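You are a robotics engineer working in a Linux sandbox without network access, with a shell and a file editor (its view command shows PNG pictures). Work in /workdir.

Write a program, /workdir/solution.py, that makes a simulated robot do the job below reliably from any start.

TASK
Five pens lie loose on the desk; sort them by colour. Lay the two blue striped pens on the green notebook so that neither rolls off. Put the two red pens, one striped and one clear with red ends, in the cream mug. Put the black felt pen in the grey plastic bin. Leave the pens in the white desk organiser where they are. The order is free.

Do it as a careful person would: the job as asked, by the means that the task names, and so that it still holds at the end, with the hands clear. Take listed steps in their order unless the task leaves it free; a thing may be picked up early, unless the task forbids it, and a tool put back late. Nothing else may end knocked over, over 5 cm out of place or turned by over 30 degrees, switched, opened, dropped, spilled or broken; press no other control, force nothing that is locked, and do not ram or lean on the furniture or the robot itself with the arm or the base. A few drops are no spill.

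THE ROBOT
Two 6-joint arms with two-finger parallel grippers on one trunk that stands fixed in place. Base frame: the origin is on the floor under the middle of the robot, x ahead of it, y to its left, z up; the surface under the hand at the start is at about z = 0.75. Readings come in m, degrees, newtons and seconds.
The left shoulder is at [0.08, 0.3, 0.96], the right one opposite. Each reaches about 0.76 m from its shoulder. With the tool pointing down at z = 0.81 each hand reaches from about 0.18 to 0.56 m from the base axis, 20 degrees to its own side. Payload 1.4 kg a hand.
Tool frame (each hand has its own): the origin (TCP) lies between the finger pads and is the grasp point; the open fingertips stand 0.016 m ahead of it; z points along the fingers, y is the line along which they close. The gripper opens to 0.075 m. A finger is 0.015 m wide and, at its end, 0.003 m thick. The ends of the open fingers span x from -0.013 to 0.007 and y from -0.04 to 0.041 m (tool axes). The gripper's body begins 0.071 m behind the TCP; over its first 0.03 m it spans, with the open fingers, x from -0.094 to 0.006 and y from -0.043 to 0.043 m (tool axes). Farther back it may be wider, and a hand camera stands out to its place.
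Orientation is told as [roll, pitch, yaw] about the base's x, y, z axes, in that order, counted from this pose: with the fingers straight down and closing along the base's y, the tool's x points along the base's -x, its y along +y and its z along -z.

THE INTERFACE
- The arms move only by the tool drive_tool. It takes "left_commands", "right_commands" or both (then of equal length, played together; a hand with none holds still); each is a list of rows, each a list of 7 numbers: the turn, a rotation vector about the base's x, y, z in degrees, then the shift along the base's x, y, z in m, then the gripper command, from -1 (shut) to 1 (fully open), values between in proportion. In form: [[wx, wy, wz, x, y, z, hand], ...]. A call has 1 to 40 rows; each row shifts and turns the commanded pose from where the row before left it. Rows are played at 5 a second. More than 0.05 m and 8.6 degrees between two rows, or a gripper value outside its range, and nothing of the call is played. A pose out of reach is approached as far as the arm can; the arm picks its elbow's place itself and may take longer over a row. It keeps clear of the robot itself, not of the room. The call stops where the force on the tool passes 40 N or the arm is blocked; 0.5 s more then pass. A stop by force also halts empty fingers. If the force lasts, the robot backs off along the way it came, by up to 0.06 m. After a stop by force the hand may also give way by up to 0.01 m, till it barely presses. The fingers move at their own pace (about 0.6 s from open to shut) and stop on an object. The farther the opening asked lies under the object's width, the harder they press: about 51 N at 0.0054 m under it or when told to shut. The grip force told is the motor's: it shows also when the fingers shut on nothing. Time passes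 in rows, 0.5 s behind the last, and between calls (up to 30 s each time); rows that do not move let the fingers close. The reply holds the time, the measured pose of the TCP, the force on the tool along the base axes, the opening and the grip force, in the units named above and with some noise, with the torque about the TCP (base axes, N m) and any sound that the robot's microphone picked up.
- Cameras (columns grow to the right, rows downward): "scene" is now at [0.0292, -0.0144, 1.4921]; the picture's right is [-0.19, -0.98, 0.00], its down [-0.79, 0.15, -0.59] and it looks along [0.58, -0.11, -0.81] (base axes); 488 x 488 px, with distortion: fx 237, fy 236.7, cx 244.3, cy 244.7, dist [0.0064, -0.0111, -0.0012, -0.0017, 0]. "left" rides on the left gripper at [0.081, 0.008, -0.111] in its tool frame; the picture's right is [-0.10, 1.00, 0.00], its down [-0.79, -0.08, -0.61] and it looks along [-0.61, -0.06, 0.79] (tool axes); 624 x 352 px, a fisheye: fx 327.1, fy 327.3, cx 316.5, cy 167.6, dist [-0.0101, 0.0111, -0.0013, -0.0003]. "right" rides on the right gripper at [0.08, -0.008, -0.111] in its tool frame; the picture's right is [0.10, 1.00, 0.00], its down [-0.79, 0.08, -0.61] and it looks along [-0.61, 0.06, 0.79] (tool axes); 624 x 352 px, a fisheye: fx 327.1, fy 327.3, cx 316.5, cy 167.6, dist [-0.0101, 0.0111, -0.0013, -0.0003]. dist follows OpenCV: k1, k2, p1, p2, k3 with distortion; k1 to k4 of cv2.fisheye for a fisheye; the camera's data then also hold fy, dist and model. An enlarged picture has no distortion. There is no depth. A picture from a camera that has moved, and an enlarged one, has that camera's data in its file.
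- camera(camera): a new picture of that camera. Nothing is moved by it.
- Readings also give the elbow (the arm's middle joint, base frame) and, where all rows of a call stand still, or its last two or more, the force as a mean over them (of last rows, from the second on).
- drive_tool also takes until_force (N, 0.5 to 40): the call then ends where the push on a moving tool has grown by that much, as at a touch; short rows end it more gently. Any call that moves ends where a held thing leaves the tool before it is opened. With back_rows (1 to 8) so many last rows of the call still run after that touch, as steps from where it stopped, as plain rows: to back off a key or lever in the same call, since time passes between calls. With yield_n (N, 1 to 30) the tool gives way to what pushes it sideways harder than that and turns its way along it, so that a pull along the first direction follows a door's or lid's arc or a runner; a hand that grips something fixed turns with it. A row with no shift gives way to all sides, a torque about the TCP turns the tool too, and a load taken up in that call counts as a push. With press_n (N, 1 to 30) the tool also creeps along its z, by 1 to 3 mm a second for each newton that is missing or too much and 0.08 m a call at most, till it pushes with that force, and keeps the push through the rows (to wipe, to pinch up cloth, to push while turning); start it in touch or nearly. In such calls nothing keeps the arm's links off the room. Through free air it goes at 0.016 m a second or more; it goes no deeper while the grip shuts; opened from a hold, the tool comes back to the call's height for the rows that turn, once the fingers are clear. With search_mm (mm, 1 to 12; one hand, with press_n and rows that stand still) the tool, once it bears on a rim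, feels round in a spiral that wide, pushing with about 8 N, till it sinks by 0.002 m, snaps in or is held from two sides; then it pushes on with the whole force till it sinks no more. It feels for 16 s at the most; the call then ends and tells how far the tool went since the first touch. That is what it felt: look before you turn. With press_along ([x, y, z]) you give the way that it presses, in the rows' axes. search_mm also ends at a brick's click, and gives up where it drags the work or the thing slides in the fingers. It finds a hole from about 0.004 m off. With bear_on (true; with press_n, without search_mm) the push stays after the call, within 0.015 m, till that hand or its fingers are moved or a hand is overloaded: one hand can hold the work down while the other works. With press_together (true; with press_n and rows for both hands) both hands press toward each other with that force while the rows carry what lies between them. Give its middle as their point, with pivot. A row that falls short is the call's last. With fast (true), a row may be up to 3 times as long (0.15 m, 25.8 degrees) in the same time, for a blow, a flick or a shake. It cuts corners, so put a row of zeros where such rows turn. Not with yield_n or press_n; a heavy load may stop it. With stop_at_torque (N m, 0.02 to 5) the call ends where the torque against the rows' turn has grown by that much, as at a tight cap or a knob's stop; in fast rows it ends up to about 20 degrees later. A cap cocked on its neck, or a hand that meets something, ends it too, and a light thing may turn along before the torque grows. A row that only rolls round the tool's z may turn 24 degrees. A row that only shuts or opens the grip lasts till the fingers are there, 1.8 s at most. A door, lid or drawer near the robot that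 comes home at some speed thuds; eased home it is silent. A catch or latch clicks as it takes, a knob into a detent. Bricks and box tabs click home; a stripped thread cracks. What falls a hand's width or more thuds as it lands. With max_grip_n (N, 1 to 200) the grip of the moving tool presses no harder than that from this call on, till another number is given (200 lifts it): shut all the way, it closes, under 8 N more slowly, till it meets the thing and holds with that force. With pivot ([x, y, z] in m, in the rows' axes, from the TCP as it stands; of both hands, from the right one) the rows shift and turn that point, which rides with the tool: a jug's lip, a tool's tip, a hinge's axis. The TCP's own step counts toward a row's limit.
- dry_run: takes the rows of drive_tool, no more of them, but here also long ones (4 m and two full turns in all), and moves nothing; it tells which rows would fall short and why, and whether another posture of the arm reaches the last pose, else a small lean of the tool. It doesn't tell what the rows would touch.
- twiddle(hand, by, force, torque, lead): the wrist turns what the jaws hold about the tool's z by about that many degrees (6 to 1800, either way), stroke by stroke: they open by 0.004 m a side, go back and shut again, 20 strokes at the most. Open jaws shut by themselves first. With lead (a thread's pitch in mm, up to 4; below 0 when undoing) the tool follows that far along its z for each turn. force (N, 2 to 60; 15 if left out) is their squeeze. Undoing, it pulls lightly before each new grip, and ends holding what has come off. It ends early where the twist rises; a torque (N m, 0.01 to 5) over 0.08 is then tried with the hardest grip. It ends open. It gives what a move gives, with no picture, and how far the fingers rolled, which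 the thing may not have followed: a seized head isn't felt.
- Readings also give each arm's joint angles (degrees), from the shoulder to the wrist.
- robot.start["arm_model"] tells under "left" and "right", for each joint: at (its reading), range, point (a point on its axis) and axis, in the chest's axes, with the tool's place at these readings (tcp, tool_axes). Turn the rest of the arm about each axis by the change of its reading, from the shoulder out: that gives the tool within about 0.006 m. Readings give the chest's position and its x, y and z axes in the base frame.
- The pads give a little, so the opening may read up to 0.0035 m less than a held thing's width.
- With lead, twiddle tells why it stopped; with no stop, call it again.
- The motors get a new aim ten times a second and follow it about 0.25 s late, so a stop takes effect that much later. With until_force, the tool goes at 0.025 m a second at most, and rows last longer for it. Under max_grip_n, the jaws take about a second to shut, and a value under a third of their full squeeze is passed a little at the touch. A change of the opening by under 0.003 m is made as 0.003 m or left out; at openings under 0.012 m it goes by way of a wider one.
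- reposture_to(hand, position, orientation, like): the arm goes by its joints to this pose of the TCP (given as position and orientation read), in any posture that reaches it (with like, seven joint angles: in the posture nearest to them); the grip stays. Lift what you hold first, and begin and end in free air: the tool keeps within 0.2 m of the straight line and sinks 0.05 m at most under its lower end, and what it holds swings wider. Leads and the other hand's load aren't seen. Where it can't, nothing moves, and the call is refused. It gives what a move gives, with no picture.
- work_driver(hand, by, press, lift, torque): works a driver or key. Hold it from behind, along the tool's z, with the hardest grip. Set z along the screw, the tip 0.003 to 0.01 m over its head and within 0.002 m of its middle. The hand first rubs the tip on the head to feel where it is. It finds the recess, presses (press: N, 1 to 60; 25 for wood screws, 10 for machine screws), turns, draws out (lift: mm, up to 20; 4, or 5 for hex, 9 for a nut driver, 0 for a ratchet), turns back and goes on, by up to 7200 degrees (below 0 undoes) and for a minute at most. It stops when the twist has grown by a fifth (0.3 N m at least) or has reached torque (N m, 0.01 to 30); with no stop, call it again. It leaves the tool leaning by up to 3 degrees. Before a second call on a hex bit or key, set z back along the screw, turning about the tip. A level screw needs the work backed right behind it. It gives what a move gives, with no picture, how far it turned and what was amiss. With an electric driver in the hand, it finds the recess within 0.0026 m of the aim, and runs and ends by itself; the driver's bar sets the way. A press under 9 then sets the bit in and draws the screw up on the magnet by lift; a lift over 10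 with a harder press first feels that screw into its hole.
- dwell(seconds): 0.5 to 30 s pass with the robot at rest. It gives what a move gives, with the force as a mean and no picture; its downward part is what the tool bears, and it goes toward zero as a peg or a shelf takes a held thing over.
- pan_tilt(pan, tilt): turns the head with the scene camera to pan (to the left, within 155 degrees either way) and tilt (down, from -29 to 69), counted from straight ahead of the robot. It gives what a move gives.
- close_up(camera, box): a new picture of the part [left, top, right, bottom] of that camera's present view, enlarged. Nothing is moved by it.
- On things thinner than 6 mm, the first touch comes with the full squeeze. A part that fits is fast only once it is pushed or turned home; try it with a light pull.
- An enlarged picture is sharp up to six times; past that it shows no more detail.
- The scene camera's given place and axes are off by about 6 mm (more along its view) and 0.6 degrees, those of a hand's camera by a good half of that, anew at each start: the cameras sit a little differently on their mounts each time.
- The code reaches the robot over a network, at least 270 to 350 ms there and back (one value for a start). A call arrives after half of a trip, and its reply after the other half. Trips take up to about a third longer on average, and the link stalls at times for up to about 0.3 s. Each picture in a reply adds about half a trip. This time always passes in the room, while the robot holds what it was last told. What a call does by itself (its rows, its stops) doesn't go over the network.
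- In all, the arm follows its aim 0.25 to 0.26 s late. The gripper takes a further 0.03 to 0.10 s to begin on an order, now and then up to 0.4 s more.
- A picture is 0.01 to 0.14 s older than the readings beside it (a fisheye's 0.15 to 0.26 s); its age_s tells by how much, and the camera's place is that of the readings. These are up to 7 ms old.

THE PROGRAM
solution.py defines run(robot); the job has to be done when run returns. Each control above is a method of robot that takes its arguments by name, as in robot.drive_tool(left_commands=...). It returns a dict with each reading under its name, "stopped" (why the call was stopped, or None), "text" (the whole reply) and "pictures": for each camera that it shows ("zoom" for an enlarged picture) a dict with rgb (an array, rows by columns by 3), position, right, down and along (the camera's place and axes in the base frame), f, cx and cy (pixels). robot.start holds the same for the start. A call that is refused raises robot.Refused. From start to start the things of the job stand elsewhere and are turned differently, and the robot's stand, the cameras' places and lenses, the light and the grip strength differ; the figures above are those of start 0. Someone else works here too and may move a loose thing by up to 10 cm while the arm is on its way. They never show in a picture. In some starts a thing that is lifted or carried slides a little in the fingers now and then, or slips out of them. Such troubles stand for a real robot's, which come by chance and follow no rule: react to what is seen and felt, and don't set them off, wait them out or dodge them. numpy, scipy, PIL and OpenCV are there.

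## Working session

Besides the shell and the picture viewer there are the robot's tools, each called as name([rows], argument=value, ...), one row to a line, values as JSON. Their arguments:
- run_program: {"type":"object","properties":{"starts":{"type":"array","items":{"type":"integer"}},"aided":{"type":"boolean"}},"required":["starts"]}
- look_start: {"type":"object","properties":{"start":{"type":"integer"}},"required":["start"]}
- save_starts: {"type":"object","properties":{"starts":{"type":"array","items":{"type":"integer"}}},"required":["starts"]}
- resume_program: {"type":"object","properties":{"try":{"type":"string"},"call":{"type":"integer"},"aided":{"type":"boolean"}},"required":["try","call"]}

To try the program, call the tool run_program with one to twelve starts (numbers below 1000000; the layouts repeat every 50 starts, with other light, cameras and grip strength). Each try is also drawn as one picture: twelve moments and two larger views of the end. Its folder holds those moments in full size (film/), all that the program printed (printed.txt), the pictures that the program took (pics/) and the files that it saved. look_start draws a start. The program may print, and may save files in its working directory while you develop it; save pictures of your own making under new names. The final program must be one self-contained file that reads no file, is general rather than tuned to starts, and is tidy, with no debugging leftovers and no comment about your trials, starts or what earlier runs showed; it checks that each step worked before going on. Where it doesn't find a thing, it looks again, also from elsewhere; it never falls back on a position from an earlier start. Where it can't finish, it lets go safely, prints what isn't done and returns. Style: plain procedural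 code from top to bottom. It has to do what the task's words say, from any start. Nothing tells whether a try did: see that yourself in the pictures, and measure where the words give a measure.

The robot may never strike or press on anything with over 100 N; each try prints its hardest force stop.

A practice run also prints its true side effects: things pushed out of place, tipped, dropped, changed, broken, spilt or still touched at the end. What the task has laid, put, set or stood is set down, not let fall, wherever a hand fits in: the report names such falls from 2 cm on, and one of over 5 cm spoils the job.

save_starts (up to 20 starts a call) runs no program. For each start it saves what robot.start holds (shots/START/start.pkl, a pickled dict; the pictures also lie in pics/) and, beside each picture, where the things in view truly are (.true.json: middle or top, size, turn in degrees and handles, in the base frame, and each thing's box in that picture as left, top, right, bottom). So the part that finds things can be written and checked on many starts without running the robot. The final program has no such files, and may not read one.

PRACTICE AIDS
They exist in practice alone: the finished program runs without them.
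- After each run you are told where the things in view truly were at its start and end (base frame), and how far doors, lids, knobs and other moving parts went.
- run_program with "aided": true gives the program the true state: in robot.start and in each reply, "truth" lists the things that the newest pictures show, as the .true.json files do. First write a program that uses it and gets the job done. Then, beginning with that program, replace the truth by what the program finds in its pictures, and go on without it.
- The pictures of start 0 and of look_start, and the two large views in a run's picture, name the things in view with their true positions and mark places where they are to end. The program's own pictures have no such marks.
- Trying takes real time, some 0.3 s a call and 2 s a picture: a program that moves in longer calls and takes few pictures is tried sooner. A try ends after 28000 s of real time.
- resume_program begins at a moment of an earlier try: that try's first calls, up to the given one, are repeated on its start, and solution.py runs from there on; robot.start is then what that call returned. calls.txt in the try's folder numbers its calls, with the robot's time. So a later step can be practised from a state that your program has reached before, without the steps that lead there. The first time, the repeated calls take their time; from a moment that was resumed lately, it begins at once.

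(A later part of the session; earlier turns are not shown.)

```bash
cd /workdir && cat src/p4_motion.py
```

```text
# ---------------------------------------------------------------- moving

class Setback(Exception):
    """A step did not work out; the hand withdraws and the desk is looked at anew."""


def read_joints(job, arm):
    hand, reading = arm["hand"], job["reading"]
    return inverse(AS_READ[hand], reading[hand + "_position"], turn("xyz", reading[hand + "_orientation"]) @ DOWN)[0][0]


def tool_pose(job, arm):
    position, axes = forward(arm, read_joints(job, arm))
    return position[0], axes[0]


def holds_pen(job, arm):
    return arm["opening"] == 0 and 0.003 < job["reading"][arm["hand"] + "_grip_width"] < 0.011


def held_pen(job, arm):
    return pen_in_tool(*arm["grip"]) if holds_pen(job, arm) else None


def send(job, arm, rows):
    """Play rows of (turn, shift) with the hand's present opening."""
    grip = 2 * arm["opening"] / FULL_OPENING - 1
    for first in range(0, len(rows), 40):
        commands = [[*map(float, row), float(grip)] for row in rows[first:first + 40]]
        reply = job["reading"] = job["robot"].drive_tool(**{arm["hand"] + "_commands": commands})
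        if reply["stopped"]:
            arm["aim"] = read_joints(job, arm)
            raise Setback(reply["stopped"])


def rows_between(arm, joints):
    positions, axes = forward(AS_READ[arm["hand"]], joints)
    turns = Rotation.from_matrix(axes[1:] @ axes[:-1].transpose(0, 2, 1)).as_rotvec(degrees=True)
    return np.c_[turns, np.diff(positions, axis=0)]


def follow(job, arm, waypoints, step):
    """Go through joint waypoints, by at most step a row, starting and ending gently."""
    corners = [arm["aim"], *waypoints]
    fine = np.vstack([corners[0]] + [np.linspace(a, b, 41)[1:] for a, b in zip(corners, corners[1:])])
    rows = rows_between(arm, fine)
    efforts = np.maximum(np.linalg.norm(rows[:, :3], axis=1) / 7.5, np.linalg.norm(rows[:, 3:], axis=1) / step)
    effort = np.r_[0, np.cumsum(efforts + 1e-9)]
    pace = np.r_[0, 0.4, np.ones(int(effort[-1]) + 1), 0.4, 0]
    marks = np.cumsum(pace) / pace.sum() * effort[-1]
    arm["aim"] = corners[-1]
    send(job, arm, rows_between(arm, np.array([np.interp(marks, effort, column) for column in fine.T]).T))


def travel(job, arm, position, axes):
    """Go to a pose by a way that is clear of the things."""
    joints, spare = inverse(arm, position, axes)
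    held = held_pen(job, arm)
    path = spare[0] > 0 and plan_path(arm, read_joints(job, arm), joints[0], job["world"], held)
    if not path:
        raise Setback(f"there is no free way for the {arm['hand']} hand")
    follow(job, arm, path, 0.045 if held is None else 0.02)


def glide(job, arm, poses, step=0.012):
    """Go through near poses in straight lines."""
    waypoints = [arm["aim"]]
    parts = np.linspace(0, 1, 5)[1:, None]
    for position, axes in poses:
        (start,), (start_axes,) = forward(arm, waypoints[-1])
        rotation = Rotation.from_matrix(axes @ start_axes.T).as_rotvec(degrees=True)
        joints, spare = inverse(arm, start + parts * (position - start), swing(parts * rotation) @ start_axes)
        if spare.min() < -1:
            raise Setback(f"the {arm['hand']} hand can't go straight there")
        waypoints += list(joints)
    follow(job, arm, waypoints, step)


def settle(job, arm):
    """Work off what the soft joints have left between the tool and its aim."""
    for _ in range(3):
        row = rows_between(arm, [read_joints(job, arm), arm["aim"]])[0]
        if np.linalg.norm(row[3:]) > 0.02 or np.linalg.norm(row[:3]) > 6:
            raise Setback(f"something holds the {arm['hand']} hand back")
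        if np.linalg.norm(row[3:]) < 0.002 and np.linalg.norm(row[:3]) < 1:
            return
        send(job, arm, [0.8 * row, np.zeros(6)])


def set_opening(job, arm, opening):
    arm["opening"] = opening
    send(job, arm, np.zeros((3, 6)))


def touch_down(job, arm, position, axes, beyond):
    """Lower the tool to a pose, and at most so far beyond it, until it stays behind its command; True if it did."""
    glide(job, arm, [(position + 0.018 * UP, axes)])
    settle(job, arm)
    glide(job, arm, [(position + 0.008 * UP, axes)])
    top = tool_pose(job, arm)[0][2]
    for lowered in np.arange(0.002, 0.009 + beyond, 0.002):
        send(job, arm, [[0, 0, 0, 0, 0, -0.002], np.zeros(6), np.zeros(6)])
        arm["aim"] = read_joints(job, arm)
        behind = lowered - (top - tool_pose(job, arm)[0][2])
        if behind > 0.004:
            send(job, arm, [[0, 0, 0, 0, 0, behind]])
            return True
    return False


def park(job, arm):
    """Take the hand aside, out of the head camera's view; with a pen it stays over the desk."""
    side = SIDE[arm["hand"]]
    travel(job, arm, np.array([0.42 if holds_pen(job, arm) else 0.24, 0.52 * side, 0.96]), turn("z", 50 * side) @ DOWN)


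def withdraw(job, arm):
    """Go back up the way that the hand came down, and park it."""
    for _ in range(3):
        position, axes = tool_pose(job, arm)
        way_up, arm["way down"] = [pose for pose in arm["way down"][::-1] if pose[0][2] > position[2]], []
        try:
            glide(job, arm, way_up)
            return park(job, arm)
        except Setback:
            position, axes = tool_pose(job, arm)
            arm["way down"] = [(position + 0.05 * UP + 0.06 * (arm["shoulder"] - position), axes)]
    raise Setback(f"the {arm['hand']} hand can't get clear")


# ---------------------------------------------------------------- looking

def moved_camera(picture, position, rotation):
    return dict(picture, position=position, **{key: rotation @ picture[key] for key in ("right", "down", "along")})


def corrected_head(picture, error):
    return moved_camera(picture, picture["position"] + error[:3], swing(error[3:]))


def corrected_hand(picture, arm):
    (read,), (read_axes,) = forward(AS_READ[arm["hand"]], picture["joints"])
    (tcp,), (axes,) = forward(arm, picture["joints"])
    position = tcp + axes @ (read_axes.T @ (picture["position"] - read) + arm["mount"][:3])
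    return moved_camera(picture, position, axes @ swing(arm["mount"][3:]) @ read_axes.T)


def point_on_level(picture, point, z):
    """The point at height z that shows where the given one does."""
    eye = picture["position"]
    return eye + (point - eye) * ((z - eye[2]) / (point[..., 2:] - eye[2]))


def without_arms(job, picture):
    """Mask out what the arms hide."""
    for arm in job["arms"]:
        (middles,), radii = arm_spheres(arm, read_joints(job, arm), arm["opening"], held_pen(job, arm))
        depths = sight_lines(picture, middles)[:, 2]
        for (column, row), radius, depth in zip(project(picture, middles), radii, depths):
            if depth > 0.07:
                cv2.circle(picture["clear"], (int(column), int(row)), int((radius / depth + 0.012) * picture["f"]), 0, -1)
    return picture


def head_picture(job, centre, half):
    """An enlarged head picture of a place."""
    eye = job["eye"]
    size = eye["rgb"].shape[0]
    reach = min(half * eye["f"] / sight_lines(eye, centre)[2], size / 2)
    middle = np.clip(project(corrected_head(eye, job["head error"]), centre), reach, size - reach)
    box = [int(value) for value in np.r_[middle - reach, middle + reach]]
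    raw = job["robot"].close_up(camera="scene", box=box)["pictures"]["zoom"]
    return without_arms(job, dict(develop(corrected_head(raw, job["head error"]), job["cast"]), raw=raw))


def hand_picture(job, arm, position, axes):
    """A picture from the open hand at this pose."""
    arm["opening"] = FULL_OPENING
    travel(job, arm, position, axes)
    send(job, arm, np.zeros((1, 6)))
    raw = dict(job["robot"].camera(camera=arm["hand"])["pictures"][arm["hand"]], joints=read_joints(job, arm))
    return without_arms(job, dict(develop(corrected_hand(raw, arm), colour_cast(raw["rgb"])), raw=raw))


def look_near(job, name, centre):
    half = 0.2 if name == "mug" else 0.26
    picture = head_picture(job, centre + 0.05 * UP, half)
    found = FINDERS[name](picture, centre, half)
    return found and dict(found, picture=picture)


def locate(job, name):
    """Find the notebook, mug or bin: first where it was last seen, then all over the desk."""
    known = job["world"][name]
    found = known and look_near(job, name, known["centre"])
    if found and found["score"] > 0.7 * known["score"] and np.linalg.norm(found["centre"] - known["centre"]) < 0.02:
        return found
    for half in 0.5, 0.7:
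        rough = FINDERS[name](head_picture(job, DESK_MIDDLE, half + 0.05), DESK_MIDDLE, half)
        found = rough and look_near(job, name, rough["centre"])
        if found:
            return found
    return known


def add_pens(world, picture, centre, half):
    """Note the pens that a picture shows beyond doubt, each at the height of what it lies on."""
    for pen in find_pens(picture, centre, half, DESK + PEN_RADIUS):
        pen.update(support="desk", picture=picture)
        for name, size in ("notebook", BOOK_HALF), ("bin", BIN_HALF):
            raised = point_on_level(picture, pen["centre"], DESK + FLOOR[name] + PEN_RADIUS)
            if world[name] and outside_rectangle(raised, world[name], size) < 0:
                pen.update(support=name, centre=raised)
        over_rim = point_on_level(picture, pen["marks"], DESK + MUG_HEIGHT)
        in_mug = world["mug"] and np.hypot(*local(over_rim, world["mug"]).T[:2]).min() < MUG_RADIUS
        whole = abs(np.linalg.norm(pen["marks"][1] - pen["marks"][0]) - np.ptp(PEN_MARKS)) < 0.007
        distinct = pen["score"] > (0.55 if pen["colour"] == "black" else 0.35)
        if whole and distinct and not in_mug and not any(same_pen(known, pen) for known in world["pens"]):
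            world["pens"].append(pen)


def survey(job):
    """Find everything anew with the head camera; pens are sought in wide pictures and measured in close ones."""
    world = job["world"]
    for name in FINDERS:
        world[name] = locate(job, name)
    world["pens"] = []
    for side in SIDE.values():
        centre = DESK_MIDDLE + [-0.04, 0.24 * side, 0]
        for rough in find_pens(head_picture(job, centre, 0.38), centre, 0.38, DESK + PEN_RADIUS):
            if not any(same_pen(known, rough) for known in world["pens"]):
                add_pens(world, head_picture(job, rough["centre"], 0.17), rough["centre"], 0.17)


def missing(job):
    """What is neither in view nor known to be in its container."""
    colours = [pen["colour"] for pen in job["world"]["pens"]]
    return ([name for name in FINDERS if not job["world"][name]]
            + [f"{colour} pen" for colour in COUNT if colours.count(colour) + job["put away"][colour] < COUNT[colour]])


def look_from_elsewhere(job):
    """Seek what is missing in closer head pictures, then with the hand cameras, which see behind and into things."""
    world = job["world"]
    places = [DESK_MIDDLE + [x, y, 0] for x in (0.1, -0.12) for y in (0, 0.2, -0.2, 0.4, -0.4)]
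    for place in places:
        if missing(job):
            add_pens(world, head_picture(job, place, 0.2), place, 0.2)
    for arm in job["arms"]:
        for place in places:
            poses = view_poses(arm, place, np.array([-0.09, 0, 0.22]), bearing(place - arm["shoulder"]), world)
            if poses and missing(job) and place[1] * SIDE[arm["hand"]] >= 0:
                picture = hand_picture(job, arm, *poses[0])
                for name, finder in FINDERS.items():
                    found = not world[name] and finder(picture, place, 0.25)
                    if found:
                        world[name] = dict(found, picture=head_picture(job, found["centre"], 0.26))
                add_pens(world, picture, place, 0.2)
        park(job, arm)


def has_moved(job, name):
    """Whether the edges that a thing showed when it was located are gone, as far as the arm leaves them in view."""
    thing = job["world"][name]
    pieces, place = outline(thing["picture"], name, thing), np.r_[thing["centre"][:2], thing["yaw"]][None]
    before, seen_before = edge_support(with_edges(thing["picture"]), pieces, place)
    now, seen = edge_support(with_edges(head_picture(job, thing["centre"] + 0.05 * UP, 0.23)), pieces, place)
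    weights = np.maximum(before, 0) * seen_before * seen
    return weights.sum() > 4 and (weights * now).sum() < 0.6 * (weights * before).sum()


# ---------------------------------------------------------------- tying the arms to the head camera

def pair_up(pens, seen):
    """Match seen pens to known ones under the smallest common shift that matches the most."""
    shifts = [pen["centre"] - one["centre"] for pen in pens for one in seen if pen["colour"] == one["colour"]]
    options = [[(i, one["marks"]) for i, pen in enumerate(pens) for one in seen
                if same_pen(pen, dict(one, centre=one["centre"] + shift), 0.02)]
               for shift in sorted(shifts, key=np.linalg.norm) if np.linalg.norm(shift) < 0.1]
    return max(options, key=len, default=[])


def fit_errors(job, pens, sightings):
    """Fit the errors of the head camera and the arms, and the pens' places, to all sightings of the pens."""
    arm_spread = [0.5, 1.2, 1.2, 3, 3, 3] + [0.015] * 3 + [1.2] * 3 + [0.0035] * 3 + [0.4] * 3
    spread = np.array([0.006] * 3 + [0.6] * 3 + 2 * arm_spread + [0.05, 0.05, 5] * len(pens))
    places = np.array([[*pen["centre"][:2], pen["yaw"]] for pen in pens])
    around_home = 0.06 * np.vstack([np.eye(3), -np.eye(3)])  # where the readings of the TCP's place are nearly right
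    home_joints = [inverse(AS_READ[arm["hand"]], arm["home"] + around_home, [DOWN] * 6)[0] for arm in job["arms"]]

    def unpack(scaled):
        values = scaled * spread
        models = {hand: arm_model(hand, errors) for hand, errors in zip(SIDE, values[6:42].reshape(2, 18))}
        return values[:6], models, places + values[42:].reshape(-1, 3)

    def residuals(scaled):
        head, models, lying = unpack(scaled)
        axes = heading(lying[:, 2])[:, None]
        marks = (lying * [1, 1, 0])[:, None] + PEN_MARKS[:, None] * axes
        parts = []
        for camera, raw, indices, lines in sightings:
            picture = corrected_head(raw, head) if camera == "head" else corrected_hand(raw, models[camera])
            points = picture["position"] + lines @ camera_axes(picture)
            off = point_on_level(picture, points, DESK + PEN_RADIUS) - marks[indices]
            parts += [(off * axes[indices]).sum(2) / [0.0015, 0.003], (off * np.cross(UP, axes[indices])).sum(2) / 0.001]
        misses = np.concatenate(parts).ravel()
        at_home = [forward(models[arm["hand"]], joints)[0] - arm["home"] - around_home
                   for arm, joints in zip(job["arms"], home_joints)]
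        return np.r_[scaled, np.ravel(at_home) / 0.006, misses / (1 + (misses / 2) ** 2) ** 0.3]

    job["head error"], models, lying = unpack(least_squares(residuals, np.zeros(len(spread)), max_nfev=40).x)
    for arm in job["arms"]:
        arm.update(models[arm["hand"]])
    for pen, (x, y, yaw) in zip(pens, lying):
        pen.update(centre=np.array([x, y, DESK + PEN_RADIUS]), yaw=yaw)


def calibrate(job):
    """Show the coloured pens to both hand cameras from several sides."""
    world = job["world"]
    pens = [pen for pen in world["pens"]
            if pen["colour"] != "black" and pen["support"] == "desk" and "joints" not in pen["picture"]]
    sightings = [("head", pen["picture"]["raw"], [i], sight_lines(pen["picture"], pen["marks"][None]))
                 for i, pen in enumerate(pens)]
    middle = np.median([pen["centre"] for pen in world["pens"]], 0)
    for arm in job["arms"]:
        side = SIDE[arm["hand"]]
        for yaw, tilt, roll in (0, 35, 0), (40, 10, -15), (0, 0, 0), (-45, 30, 10), (-85, 10, 15), (-40, 55, -15):
            axes = turn("ZYX", [yaw * side, -tilt, roll * side]) @ DOWN
            position = middle - axes @ np.array([-0.05, 0, 0.18])
            if pose_cost(arm, position, axes, FULL_OPENING, world)[0] > 1:
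                continue
            picture = hand_picture(job, arm, position, axes)
            pairs = pair_up(pens, find_pens(picture, middle, 0.26, DESK + PEN_RADIUS, ("red", "blue")))
            if len(pairs) > 1:
                indices, marks = zip(*pairs)
                sightings.append((arm["hand"], picture["raw"], list(indices), sight_lines(picture, np.array(marks))))
                fit_errors(job, pens, sightings)
        park(job, arm)
```

```bash
cd /workdir && cat src/p5_job.py src/dbg.py
```

```text
# ---------------------------------------------------------------- the job

def see_again(job, arm, pen, yaw):
    """Measure a pen with the hand that is about to take it."""
    for pose in view_poses(arm, pen["centre"], np.array([-0.055, 0, 0.115]), yaw, job["world"])[:9:4]:
        seen = find_pens(hand_picture(job, arm, *pose), pen["centre"], 0.13, pen["centre"][2], [pen["colour"]])
        seen = [one for one in seen if np.linalg.norm(one["centre"] - pen["centre"]) < 0.015
                and abs((one["yaw"] - yaw + 90) % 180 - 90) < 10]
        if seen:
            return min(seen, key=lambda one: np.linalg.norm(one["centre"] - pen["centre"]))
    raise Setback(f"the {pen['colour']} pen is not where it was")


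def pick(job, plan):
    arm, grip, world = plan["arm"], plan["grip"], job["world"]
    pen = see_again(job, arm, plan["pen"], plan["yaw"])
    yaw = plan["yaw"] + (pen["yaw"] - plan["yaw"] + 90) % 180 - 90
    (position,), (axes,) = level_pose(pen["centre"], yaw, *grip)
    above = (position - 0.05 * axes[:, 2], axes)
    arm.update({"opening": GRASP_OPENING, "grip": grip, "colour": pen["colour"]})
    travel(job, arm, *above)
    arm["way down"] = [above]
    if not touch_down(job, arm, position, axes, 0.02):
        raise Setback("the fingers felt nothing under them")
    set_opening(job, arm, 0)
    if not holds_pen(job, arm):
        set_opening(job, arm, GRASP_OPENING)
        raise Setback("the fingers did not close on a pen")
    world["pens"] = [other for other in world["pens"] if other is not plan["pen"]]
    glide(job, arm, [above], 0.01)
    arm["way down"] = []


def place(job, plan):
    arm, goal, way = plan["arm"], plan["goal"], plan["way"]
    travel(job, arm, *way[0])
    settle(job, arm)
    if goal != "desk" and has_moved(job, goal):
        raise Setback(f"the {goal} is not where it was")
    arm["way down"] = way[:-1]
    glide(job, arm, way[:-1])
    if not touch_down(job, arm, *way[-1], 0.02 if goal in FLAT_TOPS else 0.008) and goal in FLAT_TOPS:
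        raise Setback("the fingers felt nothing under them")
    if not holds_pen(job, arm):
        raise Setback("the pen is no longer in the fingers")
    set_opening(job, arm, RELEASE_OPENING)


def attempt(job, step, *arguments):
    """Carry out a step and tell whether it worked; after a setback both hands are taken aside."""
    try:
        step(job, *arguments)
        return True
    except Setback as setback:
        print("Setback:", setback)
    for arm in job["arms"]:
        withdraw(job, arm)
    return False


def lies_at_goal(pen, world):
    if pen["support"] != GOAL[pen["colour"]]:
        return False
    points = pen["centre"] + np.outer([-PEN_HALF, 0, PEN_HALF], heading(pen["yaw"]))
    return pen["support"] == "bin" or (outside_rectangle(points, world["notebook"], BOOK_HALF) < [0, -0.025, 0]).all()


def pens_to_sort(world):
    """The pens still to be moved, colour by colour, those nearest to their goal first."""
    pens = [pen for pen in world["pens"] if world[GOAL[pen["colour"]]] and not lies_at_goal(pen, world)]
    return sorted(pens, key=lambda pen: (list(GOAL).index(pen["colour"]),
                                         np.linalg.norm(pen["centre"] - world[GOAL[pen["colour"]]]["centre"])))


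def plan_for_lying_pen(job, pen):
    """Take the pen straight to its goal, or first to the free patch of desk if that gives a far better grip."""
    world, goal = job["world"], GOAL[pen["colour"]]
    plan = plan_transfer(job["arms"], pen, goal, world)
    if plan["cost"] > AWKWARD:
        detour = plan_transfer(job["arms"], pen, "desk", world)
        if detour["cost"] < plan["cost"]:
            position, axes = detour["way"][-1]
            points = position + pen_in_tool(*detour["grip"])[0] @ axes.T
            moved = dict(pen, centre=points.mean(0), yaw=bearing(points[-1] - points[0]))
            later = dict(world, pens=[other for other in world["pens"] if other is not pen])
            if detour["cost"] + plan_transfer(job["arms"], moved, goal, later)["cost"] < 0.7 * plan["cost"]:
                return detour
    return plan


def plan_for_held_pen(job, arm, go_on):
    """Go on to the goal with the present grip if that is wanted and easy; otherwise lay the pen on the desk."""
    plan = plan_release(arm, GOAL[arm["colour"]], job["world"], arm["grip"], arm["grip"])
    return plan if go_on and plan["cost"] < AWKWARD else plan_release(arm, "desk", job["world"], arm["grip"], arm["grip"])


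def has_arrived(goal, before, after):
    """Whether the desk looks as it should once a pen has been let go at this goal."""
    if goal in FLAT_TOPS:
        return goal == "desk" or (sum(lies_at_goal(pen, after) for pen in after["pens"])
                                  > sum(lies_at_goal(pen, before) for pen in before["pens"]))
    if len(pens_to_sort(after)) > len(pens_to_sort(before)):
        return False
    if goal == "mug":
        return after[goal]["score"] < before[goal]["score"] - 0.01  # the pen stands out and hides some of the cream
    return np.linalg.norm(after[goal]["centre"] - before[goal]["centre"]) < 0.03


def move_pen(job, plan):
    """Carry out a plan, look at the result and tell whether it worked."""
    if plan["cost"] > TOO_COSTLY:
        print("Setback: there is no safe way to move this pen")
        survey(job)
        return False
    arm, goal = plan["arm"], plan["goal"]
    let_go = (holds_pen(job, arm) or attempt(job, pick, plan)) and attempt(job, place, plan)
    withdraw(job, arm)
    before = dict(job["world"])
    survey(job)
    arrived = let_go and has_arrived(goal, before, job["world"])
    if arrived and goal not in FLAT_TOPS:
        job["put away"][arm["colour"]] += 1
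    return arrived


def sort_pens(job):
    """Move pen after pen; when it is time to give up, a pen that is still held is laid on the desk."""
    failures = 0
    for move in range(MOST_MOVES + 2):
        giving_up = move >= MOST_MOVES or failures >= MOST_FAILURES
        holders = [arm for arm in job["arms"] if holds_pen(job, arm)]
        if holders:
            plan = plan_for_held_pen(job, holders[0], failures < 2 and not giving_up)
        else:
            if missing(job):
                attempt(job, look_from_elsewhere)
            pens = pens_to_sort(job["world"])
            if giving_up or not pens:
                return
            plan = plan_for_lying_pen(job, pens[failures // 2 % len(pens)])
        failures = 0 if move_pen(job, plan) else failures + 1


def prepare(job):
    """Clear the head camera's view, find the things and calibrate."""
    for arm in job["arms"]:
        arm.update({"aim": read_joints(job, arm), "home": tool_pose(job, arm)[0], "opening": FULL_OPENING, "way down": []})
    for arm in job["arms"]:
        withdraw(job, arm)
    job["robot"].pan_tilt(pan=0, tilt=58)
    job["eye"] = job["robot"].camera(camera="scene")["pictures"]["scene"]
    job["cast"] = colour_cast(head_picture(job, DESK_MIDDLE, 0.38)["rgb"])
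    survey(job)
    if missing(job):
        attempt(job, look_from_elsewhere)
    if not job["world"]["pens"]:
        raise Setback("no loose pen was found")
    attempt(job, calibrate)
    middle = np.median([pen["centre"] for pen in job["world"]["pens"]], 0)
    job["world"]["desk"] = {"centre": middle + [0.01, 0, 0], "yaw": 0.0}
    survey(job)


def run(robot):
    job = {"robot": robot, "reading": robot.start, "head error": np.zeros(6), "cast": np.zeros(3),
           "arms": [dict(model) for model in AS_READ.values()], "put away": dict.fromkeys(COUNT, 0),
           "world": {"notebook": None, "mug": None, "bin": None, "pens": []}}
    try:
        prepare(job)
        sort_pens(job)
    except (Setback, robot.Refused) as reason:
        print("Stopped:", reason)
    undone = ([f"a {pen['colour']} pen still lies on the {pen['support']}" for pen in pens_to_sort(job["world"])]
              + [f"a {name} was not found" for name in missing(job)])
    print("Not done: " + "; ".join(undone) if undone else "All five pens are sorted.")


# ======== development wrapper
import pickle, time, copy, builtins
_LOG = []
_ST = {"truth": [], "job": None, "last": {}, "inhand": None, "pens": []}
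np.set_printoptions(suppress=True, linewidth=200)
_F = open("dbg.txt", "w")


def _p(*a):
    builtins.print(f"[{len(_LOG) - 1}]", *a, file=_F, flush=True)


def print(*a):
    builtins.print(*a)
    _p(*a)


def _true_pen(job, arm):
    p, R = tool_pose(job, arm)
    pts = p + pen_in_tool(*arm["grip"])[0] @ R.T
    pens = [t for t in _ST["truth"] if t["name"].endswith(" pen")]
    if not pens:
        return None, ""
    t = min(pens, key=lambda t: np.linalg.norm(t["centre"] - pts.mean(0)))
    inc = np.degrees(np.arccos(abs(pts[0, 2] - pts[-1, 2]) / 0.142))
    e = (t["centre"] - pts.mean(0)) * 1000
    tl = t.get("tilt", 0)
    return np.r_[R.T @ e, min(tl, 180 - tl) - inc], f"err {e.round()} tool {(R.T @ e).round()} tilt {tl}/{inc:.0f} z {t['centre'][2]} foot {t['foot_top_z'][0]} w {job['reading'][arm['hand'] + '_grip_width']}"


class _Spy:
    def __init__(self, robot):
        self._r, self.start, self.Refused = robot, robot.start, robot.Refused

    def __getattr__(self, name):
        def call(**kw):
            r = getattr(self._r, name)(**kw)
            job = _ST["job"]
            state = job and copy.deepcopy({k: job[k] for k in ("arms", "head error", "cast")})
            pics = {k: dict(v, rgb=cv2.imencode(".png", v["rgb"])[1]) for k, v in r.get("pictures", {}).items()}
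            _LOG.append((name, kw, dict({k: v for k, v in r.items() if k != "text"}, pictures=pics), state))
            _ST["truth"] = r.get("truth", [])
            for t in _ST["truth"]:
                if t["name"] in ("mug", "parts bin", "notebook"):
                    old = _ST["last"].get(t["name"])
                    if old and np.linalg.norm(np.subtract(old["centre"], t["centre"])) > 0.0025:
                        _p(f"!! {t['name']} moved {old['centre']} {old['yaw']} -> {t['centre']} {t['yaw']}", [r.get(h + "_position") for h in SIDE])
                    _ST["last"][t["name"]] = t
            if r.get("stopped") or "sound" in r["text"] or "out of reach" in r["text"]:
                _p("!!", r.get("stopped"), [l[:150] for l in r["text"].split("\n") if "sound" in l or "out of reach" in l], [r.get(h + "_position") for h in SIDE])
            if job and name == "drive_tool":
                j = dict(job, reading=r)
                hold = [a for a in job["arms"] if "opening" in a and holds_pen(j, a)]
                e, text = _true_pen(j, hold[0]) if hold else (None, "")
                if e is not None and _ST["inhand"] is not None and 6 < np.linalg.norm(e - _ST["inhand"]) and max(np.abs(e[:3]).max(), np.abs(_ST["inhand"][:3]).max()) < 40:
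                    _p("!! in hand", _ST["inhand"].round(), "->", text)
                _ST["inhand"] = e
                f = max(np.linalg.norm(r[h + "_contact_force"]) for h in SIDE)
                if f > 14:
                    _p("!! force", round(f))
            return r
        return call


def _wrap(name, before=None, after=None):
    f = globals()[name]

    def g(*a, **k):
        if before:
            before(*a, **k)
        out = f(*a, **k)
        if after:
            after(out, *a, **k)
        return out
    globals()[name] = g


def _after_survey(_, job):
    w, out = job["world"], ""
    for k in FINDERS:
        t = _ST["last"].get("parts bin" if k == "bin" else k)
        c = np.array(t["centre"]) - (0.019 * heading(t["yaw"]) if k == "mug" else 0) if t else np.zeros(3)
        out += f" {k[:3]} " + (f"{((w[k]['centre'] - c)[:2] * 1000).round()} y{(w[k]['yaw'] - (t['yaw'] - 90 * (k != 'mug') if t else 0) + 180) % 360 - 180:.0f} {w[k]['score']:.2f}" if w[k] else "None")
    _p(f"survey t={job['reading']['clock']:.0f}", out, " ".join(f"{p['colour'][:3]}/{p['support'][0]}({p['centre'][0] * 1000:.0f},{p['centre'][1] * 1000:.0f},{p['yaw']:.0f},{p['score']:.1f})" for p in w["pens"]))


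def _before_move(job, plan):
    if "arm" in plan:
        P, A = plan["way"][-1]
        pts = P + pen_in_tool(*plan["grip"])[0] @ A.T
        _p("plan", plan.get("pen", {}).get("colour"), plan["goal"], plan["arm"]["hand"], round(plan.get("yaw", 0)), plan["grip"].round(3), "cost", round(plan["cost"]), "com", pts.mean(0).round(3), inverse(plan["arm"], P, A)[0][0].round())


def _after_support(out, picture, pieces, places):
    if len(places) == 1:
        _ST["sup"] = _ST.get("sup", [])[-1:] + [out]


def _after_moved(out, job, name):
    (b, sb), (n, s) = _ST["sup"]
    w = np.maximum(b, 0) * sb * s
    _p("   moved?", out, f"weight {w.sum():.0f}/{np.maximum(b, 0).sum():.0f} ratio {(w * n).sum() / ((w * b).sum() + 1e-9):.2f}")


_wrap("withdraw", before=lambda job, *a, **k: _ST.update(job=job))
_wrap("survey", after=_after_survey)
_wrap("look_from_elsewhere", before=lambda job: _p("!! elsewhere", missing(job)), after=_after_survey)
_wrap("move_pen", before=_before_move, after=lambda out, *a: out or _p("!! not arrived"))
_wrap("edge_support", after=_after_support)
_wrap("has_moved", after=_after_moved)
_wrap("calibrate", after=lambda _, job: _p("cal", *[(a["zeros"].round(1).tolist(), ((a["shoulder"] - AS_READ[a["hand"]]["shoulder"]) * 1000).round().tolist()) for a in job["arms"]]))
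_wrap("see_again", before=lambda *a: _ST.update(n=len(_LOG)), after=lambda out, job, arm, pen, yaw: _ST.update(sees=f"sees {((out['centre'] - pen['centre'])[:2] * 1000).round(1)} views {(len(_LOG) - _ST['n']) // 3}"))
_wrap("touch_down", after=lambda out, job, arm, position, *a: _ST.update(touch=f"touch {out} {1000 * (tool_pose(job, arm)[0][2] - position[2]):.0f}"))
_wrap("pick", after=lambda _, job, plan: _p("   picked", _ST["sees"], _ST["touch"], _true_pen(job, plan["arm"])[1]))
_wrap("set_opening", before=lambda job, arm, o: o > 0 and holds_pen(job, arm) and _p("   release", _ST["touch"], _true_pen(job, arm)[1]))
_run = run


def run(robot):
    try:
        _run(_Spy(robot))
    finally:
        pickle.dump(_LOG, open("log.pkl", "wb"))
```

run_program(starts=[12,3,7], aided=true)

```text
start 12: the program ran to its end; ended at 588 s after 318 calls; force stops 0; side effects: pen was dropped, not set down; felt pen was let fall 6 cm into its place; picture: runs/009_start12/film.png
truly, at the start (base frame, m): clear gel pen middle [0.417, 0.15, 0.754], turned -90.0 degrees; mug middle [0.587, 0.333, 0.797], turned 108.0 degrees; striped ballpoint pen middle [0.417, 0.09, 0.754], turned -90.0 degrees; felt pen middle [0.417, 0.03, 0.754], turned -90.0 degrees; parts bin middle [0.722, -0.034, 0.812], turned 60.0 degrees; striped ballpoint pen middle [0.417, -0.03, 0.754], turned -90.0 degrees; notebook middle [0.456, -0.295, 0.756], turned 15.0 degrees; striped ballpoint pen middle [0.417, -0.09, 0.754], turned -90.0 degrees; new sealing strip middle [0.6, -0.3, 0.754], turned -90.0 degrees; new sealing strip length middle [0.6, -0.342, 0.753], turned to 0.0 degrees (shut 0.0, open 50.0); new sealing strip length middle [0.6, -0.258, 0.753], turned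 to 0.0 degrees (shut 0.0, open 50.0); new sealing strip length middle [0.6, -0.384, 0.753], turned to -0.0 degrees (shut 0.0, open 50.0); new sealing strip length middle [0.6, -0.216, 0.753], turned to -0.0 degrees (shut 0.0, open 50.0); new sealing strip length middle [0.6, -0.426, 0.753], turned to -0.0 degrees (shut 0.0, open 50.0); new sealing strip length middle [0.6, -0.174, 0.753], turned to -0.0 degrees (shut 0.0, open 50.0); steel screw dish middle [0.662, -0.215, 0.76], turned -90.0 degrees
truly, at the end (base frame, m): clear gel pen middle [0.608, 0.303, 0.824], turned -148.0 degrees; mug middle [0.587, 0.333, 0.797], turned 108.0 degrees; striped ballpoint pen middle [0.594, 0.328, 0.819], turned 3.0 degrees; felt pen middle [0.653, 0.007, 0.758], turned -9.0 degrees; parts bin middle [0.722, -0.034, 0.813], turned 60.0 degrees; striped ballpoint pen middle [0.432, -0.296, 0.767], turned 180.0 degrees; notebook middle [0.456, -0.295, 0.756], turned 15.0 degrees; striped ballpoint pen middle [0.478, -0.297, 0.767], turned -180.0 degrees; new sealing strip length middle [0.6, -0.426, 0.753], turned to -0.0 degrees (shut 0.0, open 50.0); new foam gasket middle [0.602, -0.63, 0.753], turned -90.0 degrees; new sealing strip length middle [0.6, -0.384, 0.753], turned to -0.0 degrees (shut 0.0, open 50.0)
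truly, parts that move: new sealing strip length turns from 0 (shut) to 50 (open) degrees: 0 at the start, 0 to 0 on the way, 0 at the end; new sealing strip length turns from 0 (shut) to 50 (open) degrees: 0 at the start, 0 to 0 on the way, 0 at the end; new sealing strip length turns from 0 (shut) to 50 (open) degrees: -0 at the start, -0 to -0 on the way, -0 at the end; new sealing strip length turns from 0 (shut) to 50 (open) degrees: -0 at the start, -0 to -0 on the way, -0 at the end; new sealing strip length turns from 0 (shut) to 50 (open) degrees: -0 at the start, -0 to -0 on the way, -0 at the end; new sealing strip length turns from 0 (shut) to 50 (open) degrees: -0 at the start, -0 to -0 on the way, -0 at the end; rubber sealing strip length turns from 0 (shut) to 50 (open) degrees: 0 at the start, 0 to 0.2 on the way, -0 at the end; rubber sealing strip length turns from 0 (shut) to 50 (open) degrees: 0 at the start, 0 to 0 on the way, 0 at the end
All five pens are sorted.

start 3: the program ran to its end; ended at 759 s after 412 calls; force stops 0; side effects: none; picture: runs/009_start3/film.png
truly, at the start (base frame, m): clear gel pen middle [0.367, 0.15, 0.754], turned -90.0 degrees; mug middle [0.651, 0.208, 0.797], turned 81.0 degrees; striped ballpoint pen middle [0.367, 0.09, 0.754], turned -90.0 degrees; felt pen middle [0.367, 0.03, 0.754], turned -90.0 degrees; parts bin middle [0.611, -0.068, 0.812], turned 83.0 degrees; striped ballpoint pen middle [0.367, -0.03, 0.754], turned -90.0 degrees; notebook middle [0.389, -0.326, 0.756], turned 37.0 degrees; striped ballpoint pen middle [0.367, -0.09, 0.754], turned -90.0 degrees; new sealing strip middle [0.55, -0.3, 0.754], turned -90.0 degrees; new sealing strip length middle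 [0.55, -0.258, 0.753], turned to 0.0 degrees (shut 0.0, open 50.0); new sealing strip length middle [0.55, -0.342, 0.753], turned to 0.0 degrees (shut 0.0, open 50.0); new sealing strip length middle [0.55, -0.216, 0.753], turned to -0.0 degrees (shut 0.0, open 50.0); new sealing strip length middle [0.55, -0.384, 0.753], turned to -0.0 degrees (shut 0.0, open 50.0); new sealing strip length middle [0.55, -0.426, 0.753], turned to -0.0 degrees (shut 0.0, open 50.0); steel screw dish middle [0.612, -0.215, 0.76], turned -90.0 degrees; power lead connector middle [0.66, -0.32, 0.755], turned 0.0 degrees
truly, at the end (base frame, m): clear gel pen middle [0.67, 0.191, 0.824], turned -65.0 degrees; mug middle [0.651, 0.208, 0.797], turned 81.0 degrees; striped ballpoint pen middle [0.659, 0.181, 0.819], turned -156.0 degrees; felt pen middle [0.63, -0.06, 0.758], turned -78.0 degrees; parts bin middle [0.611, -0.068, 0.813], turned 83.0 degrees; striped ballpoint pen middle [0.406, -0.315, 0.767], turned -152.0 degrees; notebook middle [0.389, -0.326, 0.756], turned 37.0 degrees; striped ballpoint pen middle [0.37, -0.339, 0.767], turned -154.0 degrees; new sealing strip length middle [0.55, -0.426, 0.753], turned to -0.0 degrees (shut 0.0, open 50.0); new foam gasket middle [0.552, -0.63, 0.753], turned -90.0 degrees; new sealing strip length middle [0.55, -0.384, 0.753], turned to -0.0 degrees (shut 0.0, open 50.0); new sealing strip length middle [0.55, -0.342, 0.753], turned to 0.0 degrees (shut 0.0, open 50.0); new sealing strip middle [0.55, -0.3, 0.754], turned -90.0 degrees; round mouse mat middle [0.617, 0.618, 0.751], turned -90.0 degrees; pink mouse middle [0.629, 0.655, 0.769], turned -8.0 degrees
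truly, parts that move: new sealing strip length turns from 0 (shut) to 50 (open) degrees: 0 at the start, 0 to 0 on the way, 0 at the end; new sealing strip length turns from 0 (shut) to 50 (open) degrees: 0 at the start, 0 to 0 on the way, 0 at the end; new sealing strip length turns from 0 (shut) to 50 (open) degrees: -0 at the start, -0 to -0 on the way, -0 at the end; new sealing strip length turns from 0 (shut) to 50 (open) degrees: -0 at the start, -0 to -0 on the way, -0 at the end; new sealing strip length turns from 0 (shut) to 50 (open) degrees: -0 at the start, -0 to -0 on the way, -0 at the end; new sealing strip length turns from 0 (shut) to 50 (open) degrees: -0 at the start, -0 to -0 on the way, -0 at the end; pink mouse rear side button slides from 0 (shut) to 1 (open) mm: -0 at the start, -0 to -0 on the way, -0 at the end; pink mouse front side button slides from 0 (shut) to 1 (open) mm: -0 at the start, -0 to -0 on the way, -0 at the end
Setback: the fingers did not close on a pen
All five pens are sorted.

start 7: the program ran to its end; ended at 889 s after 498 calls; force stops 0; side effects: none; picture: runs/009_start7/film.png
truly, at the start (base frame, m): clear gel pen middle [0.417, 0.15, 0.754], turned -90.0 degrees; mug middle [0.685, 0.247, 0.797], turned -90.0 degrees; striped ballpoint pen middle [0.417, 0.09, 0.754], turned -90.0 degrees; felt pen middle [0.417, 0.03, 0.754], turned -90.0 degrees; parts bin middle [0.649, -0.033, 0.812], turned 105.0 degrees; striped ballpoint pen middle [0.417, -0.03, 0.754], turned -90.0 degrees; notebook middle [0.406, -0.249, 0.756], turned 7.0 degrees; striped ballpoint pen middle [0.417, -0.09, 0.754], turned -90.0 degrees; new sealing strip middle [0.6, -0.3, 0.754], turned -90.0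 degrees; new sealing strip length middle [0.6, -0.342, 0.753], turned to 0.0 degrees (shut 0.0, open 50.0); new sealing strip length middle [0.6, -0.258, 0.753], turned to 0.0 degrees (shut 0.0, open 50.0); new sealing strip length middle [0.6, -0.384, 0.753], turned to -0.0 degrees (shut 0.0, open 50.0); new sealing strip length middle [0.6, -0.216, 0.753], turned to -0.0 degrees (shut 0.0, open 50.0); new sealing strip length middle [0.6, -0.426, 0.753], turned to -0.0 degrees (shut 0.0, open 50.0); steel screw dish middle [0.662, -0.215, 0.76], turned -90.0 degrees; power lead connector middle [0.71, -0.32, 0.755], turned 0.0 degrees
truly, at the end (base frame, m): clear gel pen middle [0.701, 0.274, 0.822], turned -57.0 degrees; mug middle [0.685, 0.247, 0.797], turned -90.0 degrees; striped ballpoint pen middle [0.697, 0.258, 0.819], turned -63.0 degrees; felt pen middle [0.648, -0.046, 0.758], turned 107.0 degrees; parts bin middle [0.649, -0.033, 0.813], turned 105.0 degrees; striped ballpoint pen middle [0.385, -0.265, 0.767], turned 7.0 degrees; notebook middle [0.404, -0.26, 0.756], turned 8.0 degrees; striped ballpoint pen middle [0.425, -0.263, 0.767], turned -173.0 degrees; new sealing strip length middle [0.6, -0.426, 0.753], turned to -0.0 degrees (shut 0.0, open 50.0); new foam gasket middle [0.602, -0.63, 0.753], turned -90.0 degrees; new sealing strip length middle [0.6, -0.384, 0.753], turned to -0.0 degrees (shut 0.0, open 50.0)
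truly, parts that move: new sealing strip length turns from 0 (shut) to 50 (open) degrees: 0 at the start, 0 to 0 on the way, 0 at the end; new sealing strip length turns from 0 (shut) to 50 (open) degrees: 0 at the start, 0 to 0 on the way, 0 at the end; new sealing strip length turns from 0 (shut) to 50 (open) degrees: -0 at the start, -0 to -0 on the way, -0 at the end; new sealing strip length turns from 0 (shut) to 50 (open) degrees: -0 at the start, -0 to -0 on the way, -0 at the end; new sealing strip length turns from 0 (shut) to 50 (open) degrees: -0 at the start, -0 to -0 on the way, -0 at the end; new sealing strip length turns from 0 (shut) to 50 (open) degrees: -0 at the start, -0 to -0 on the way, -0 at the end; rubber sealing strip length turns from 0 (shut) to 50 (open) degrees: -0 at the start, -0 to -0 on the way, -0 at the end; rubber sealing strip length turns from 0 (shut) to 50 (open) degrees: 0 at the start, 0 to 0 on the way, 0 at the end
Setback: the fingers did not close on a pen
Setback: the fingers did not close on a pen
Setback: the fingers did not close on a pen
Setback: the fingers did not close on a pen
Setback: the fingers did not close on a pen
All five pens are sorted.
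```

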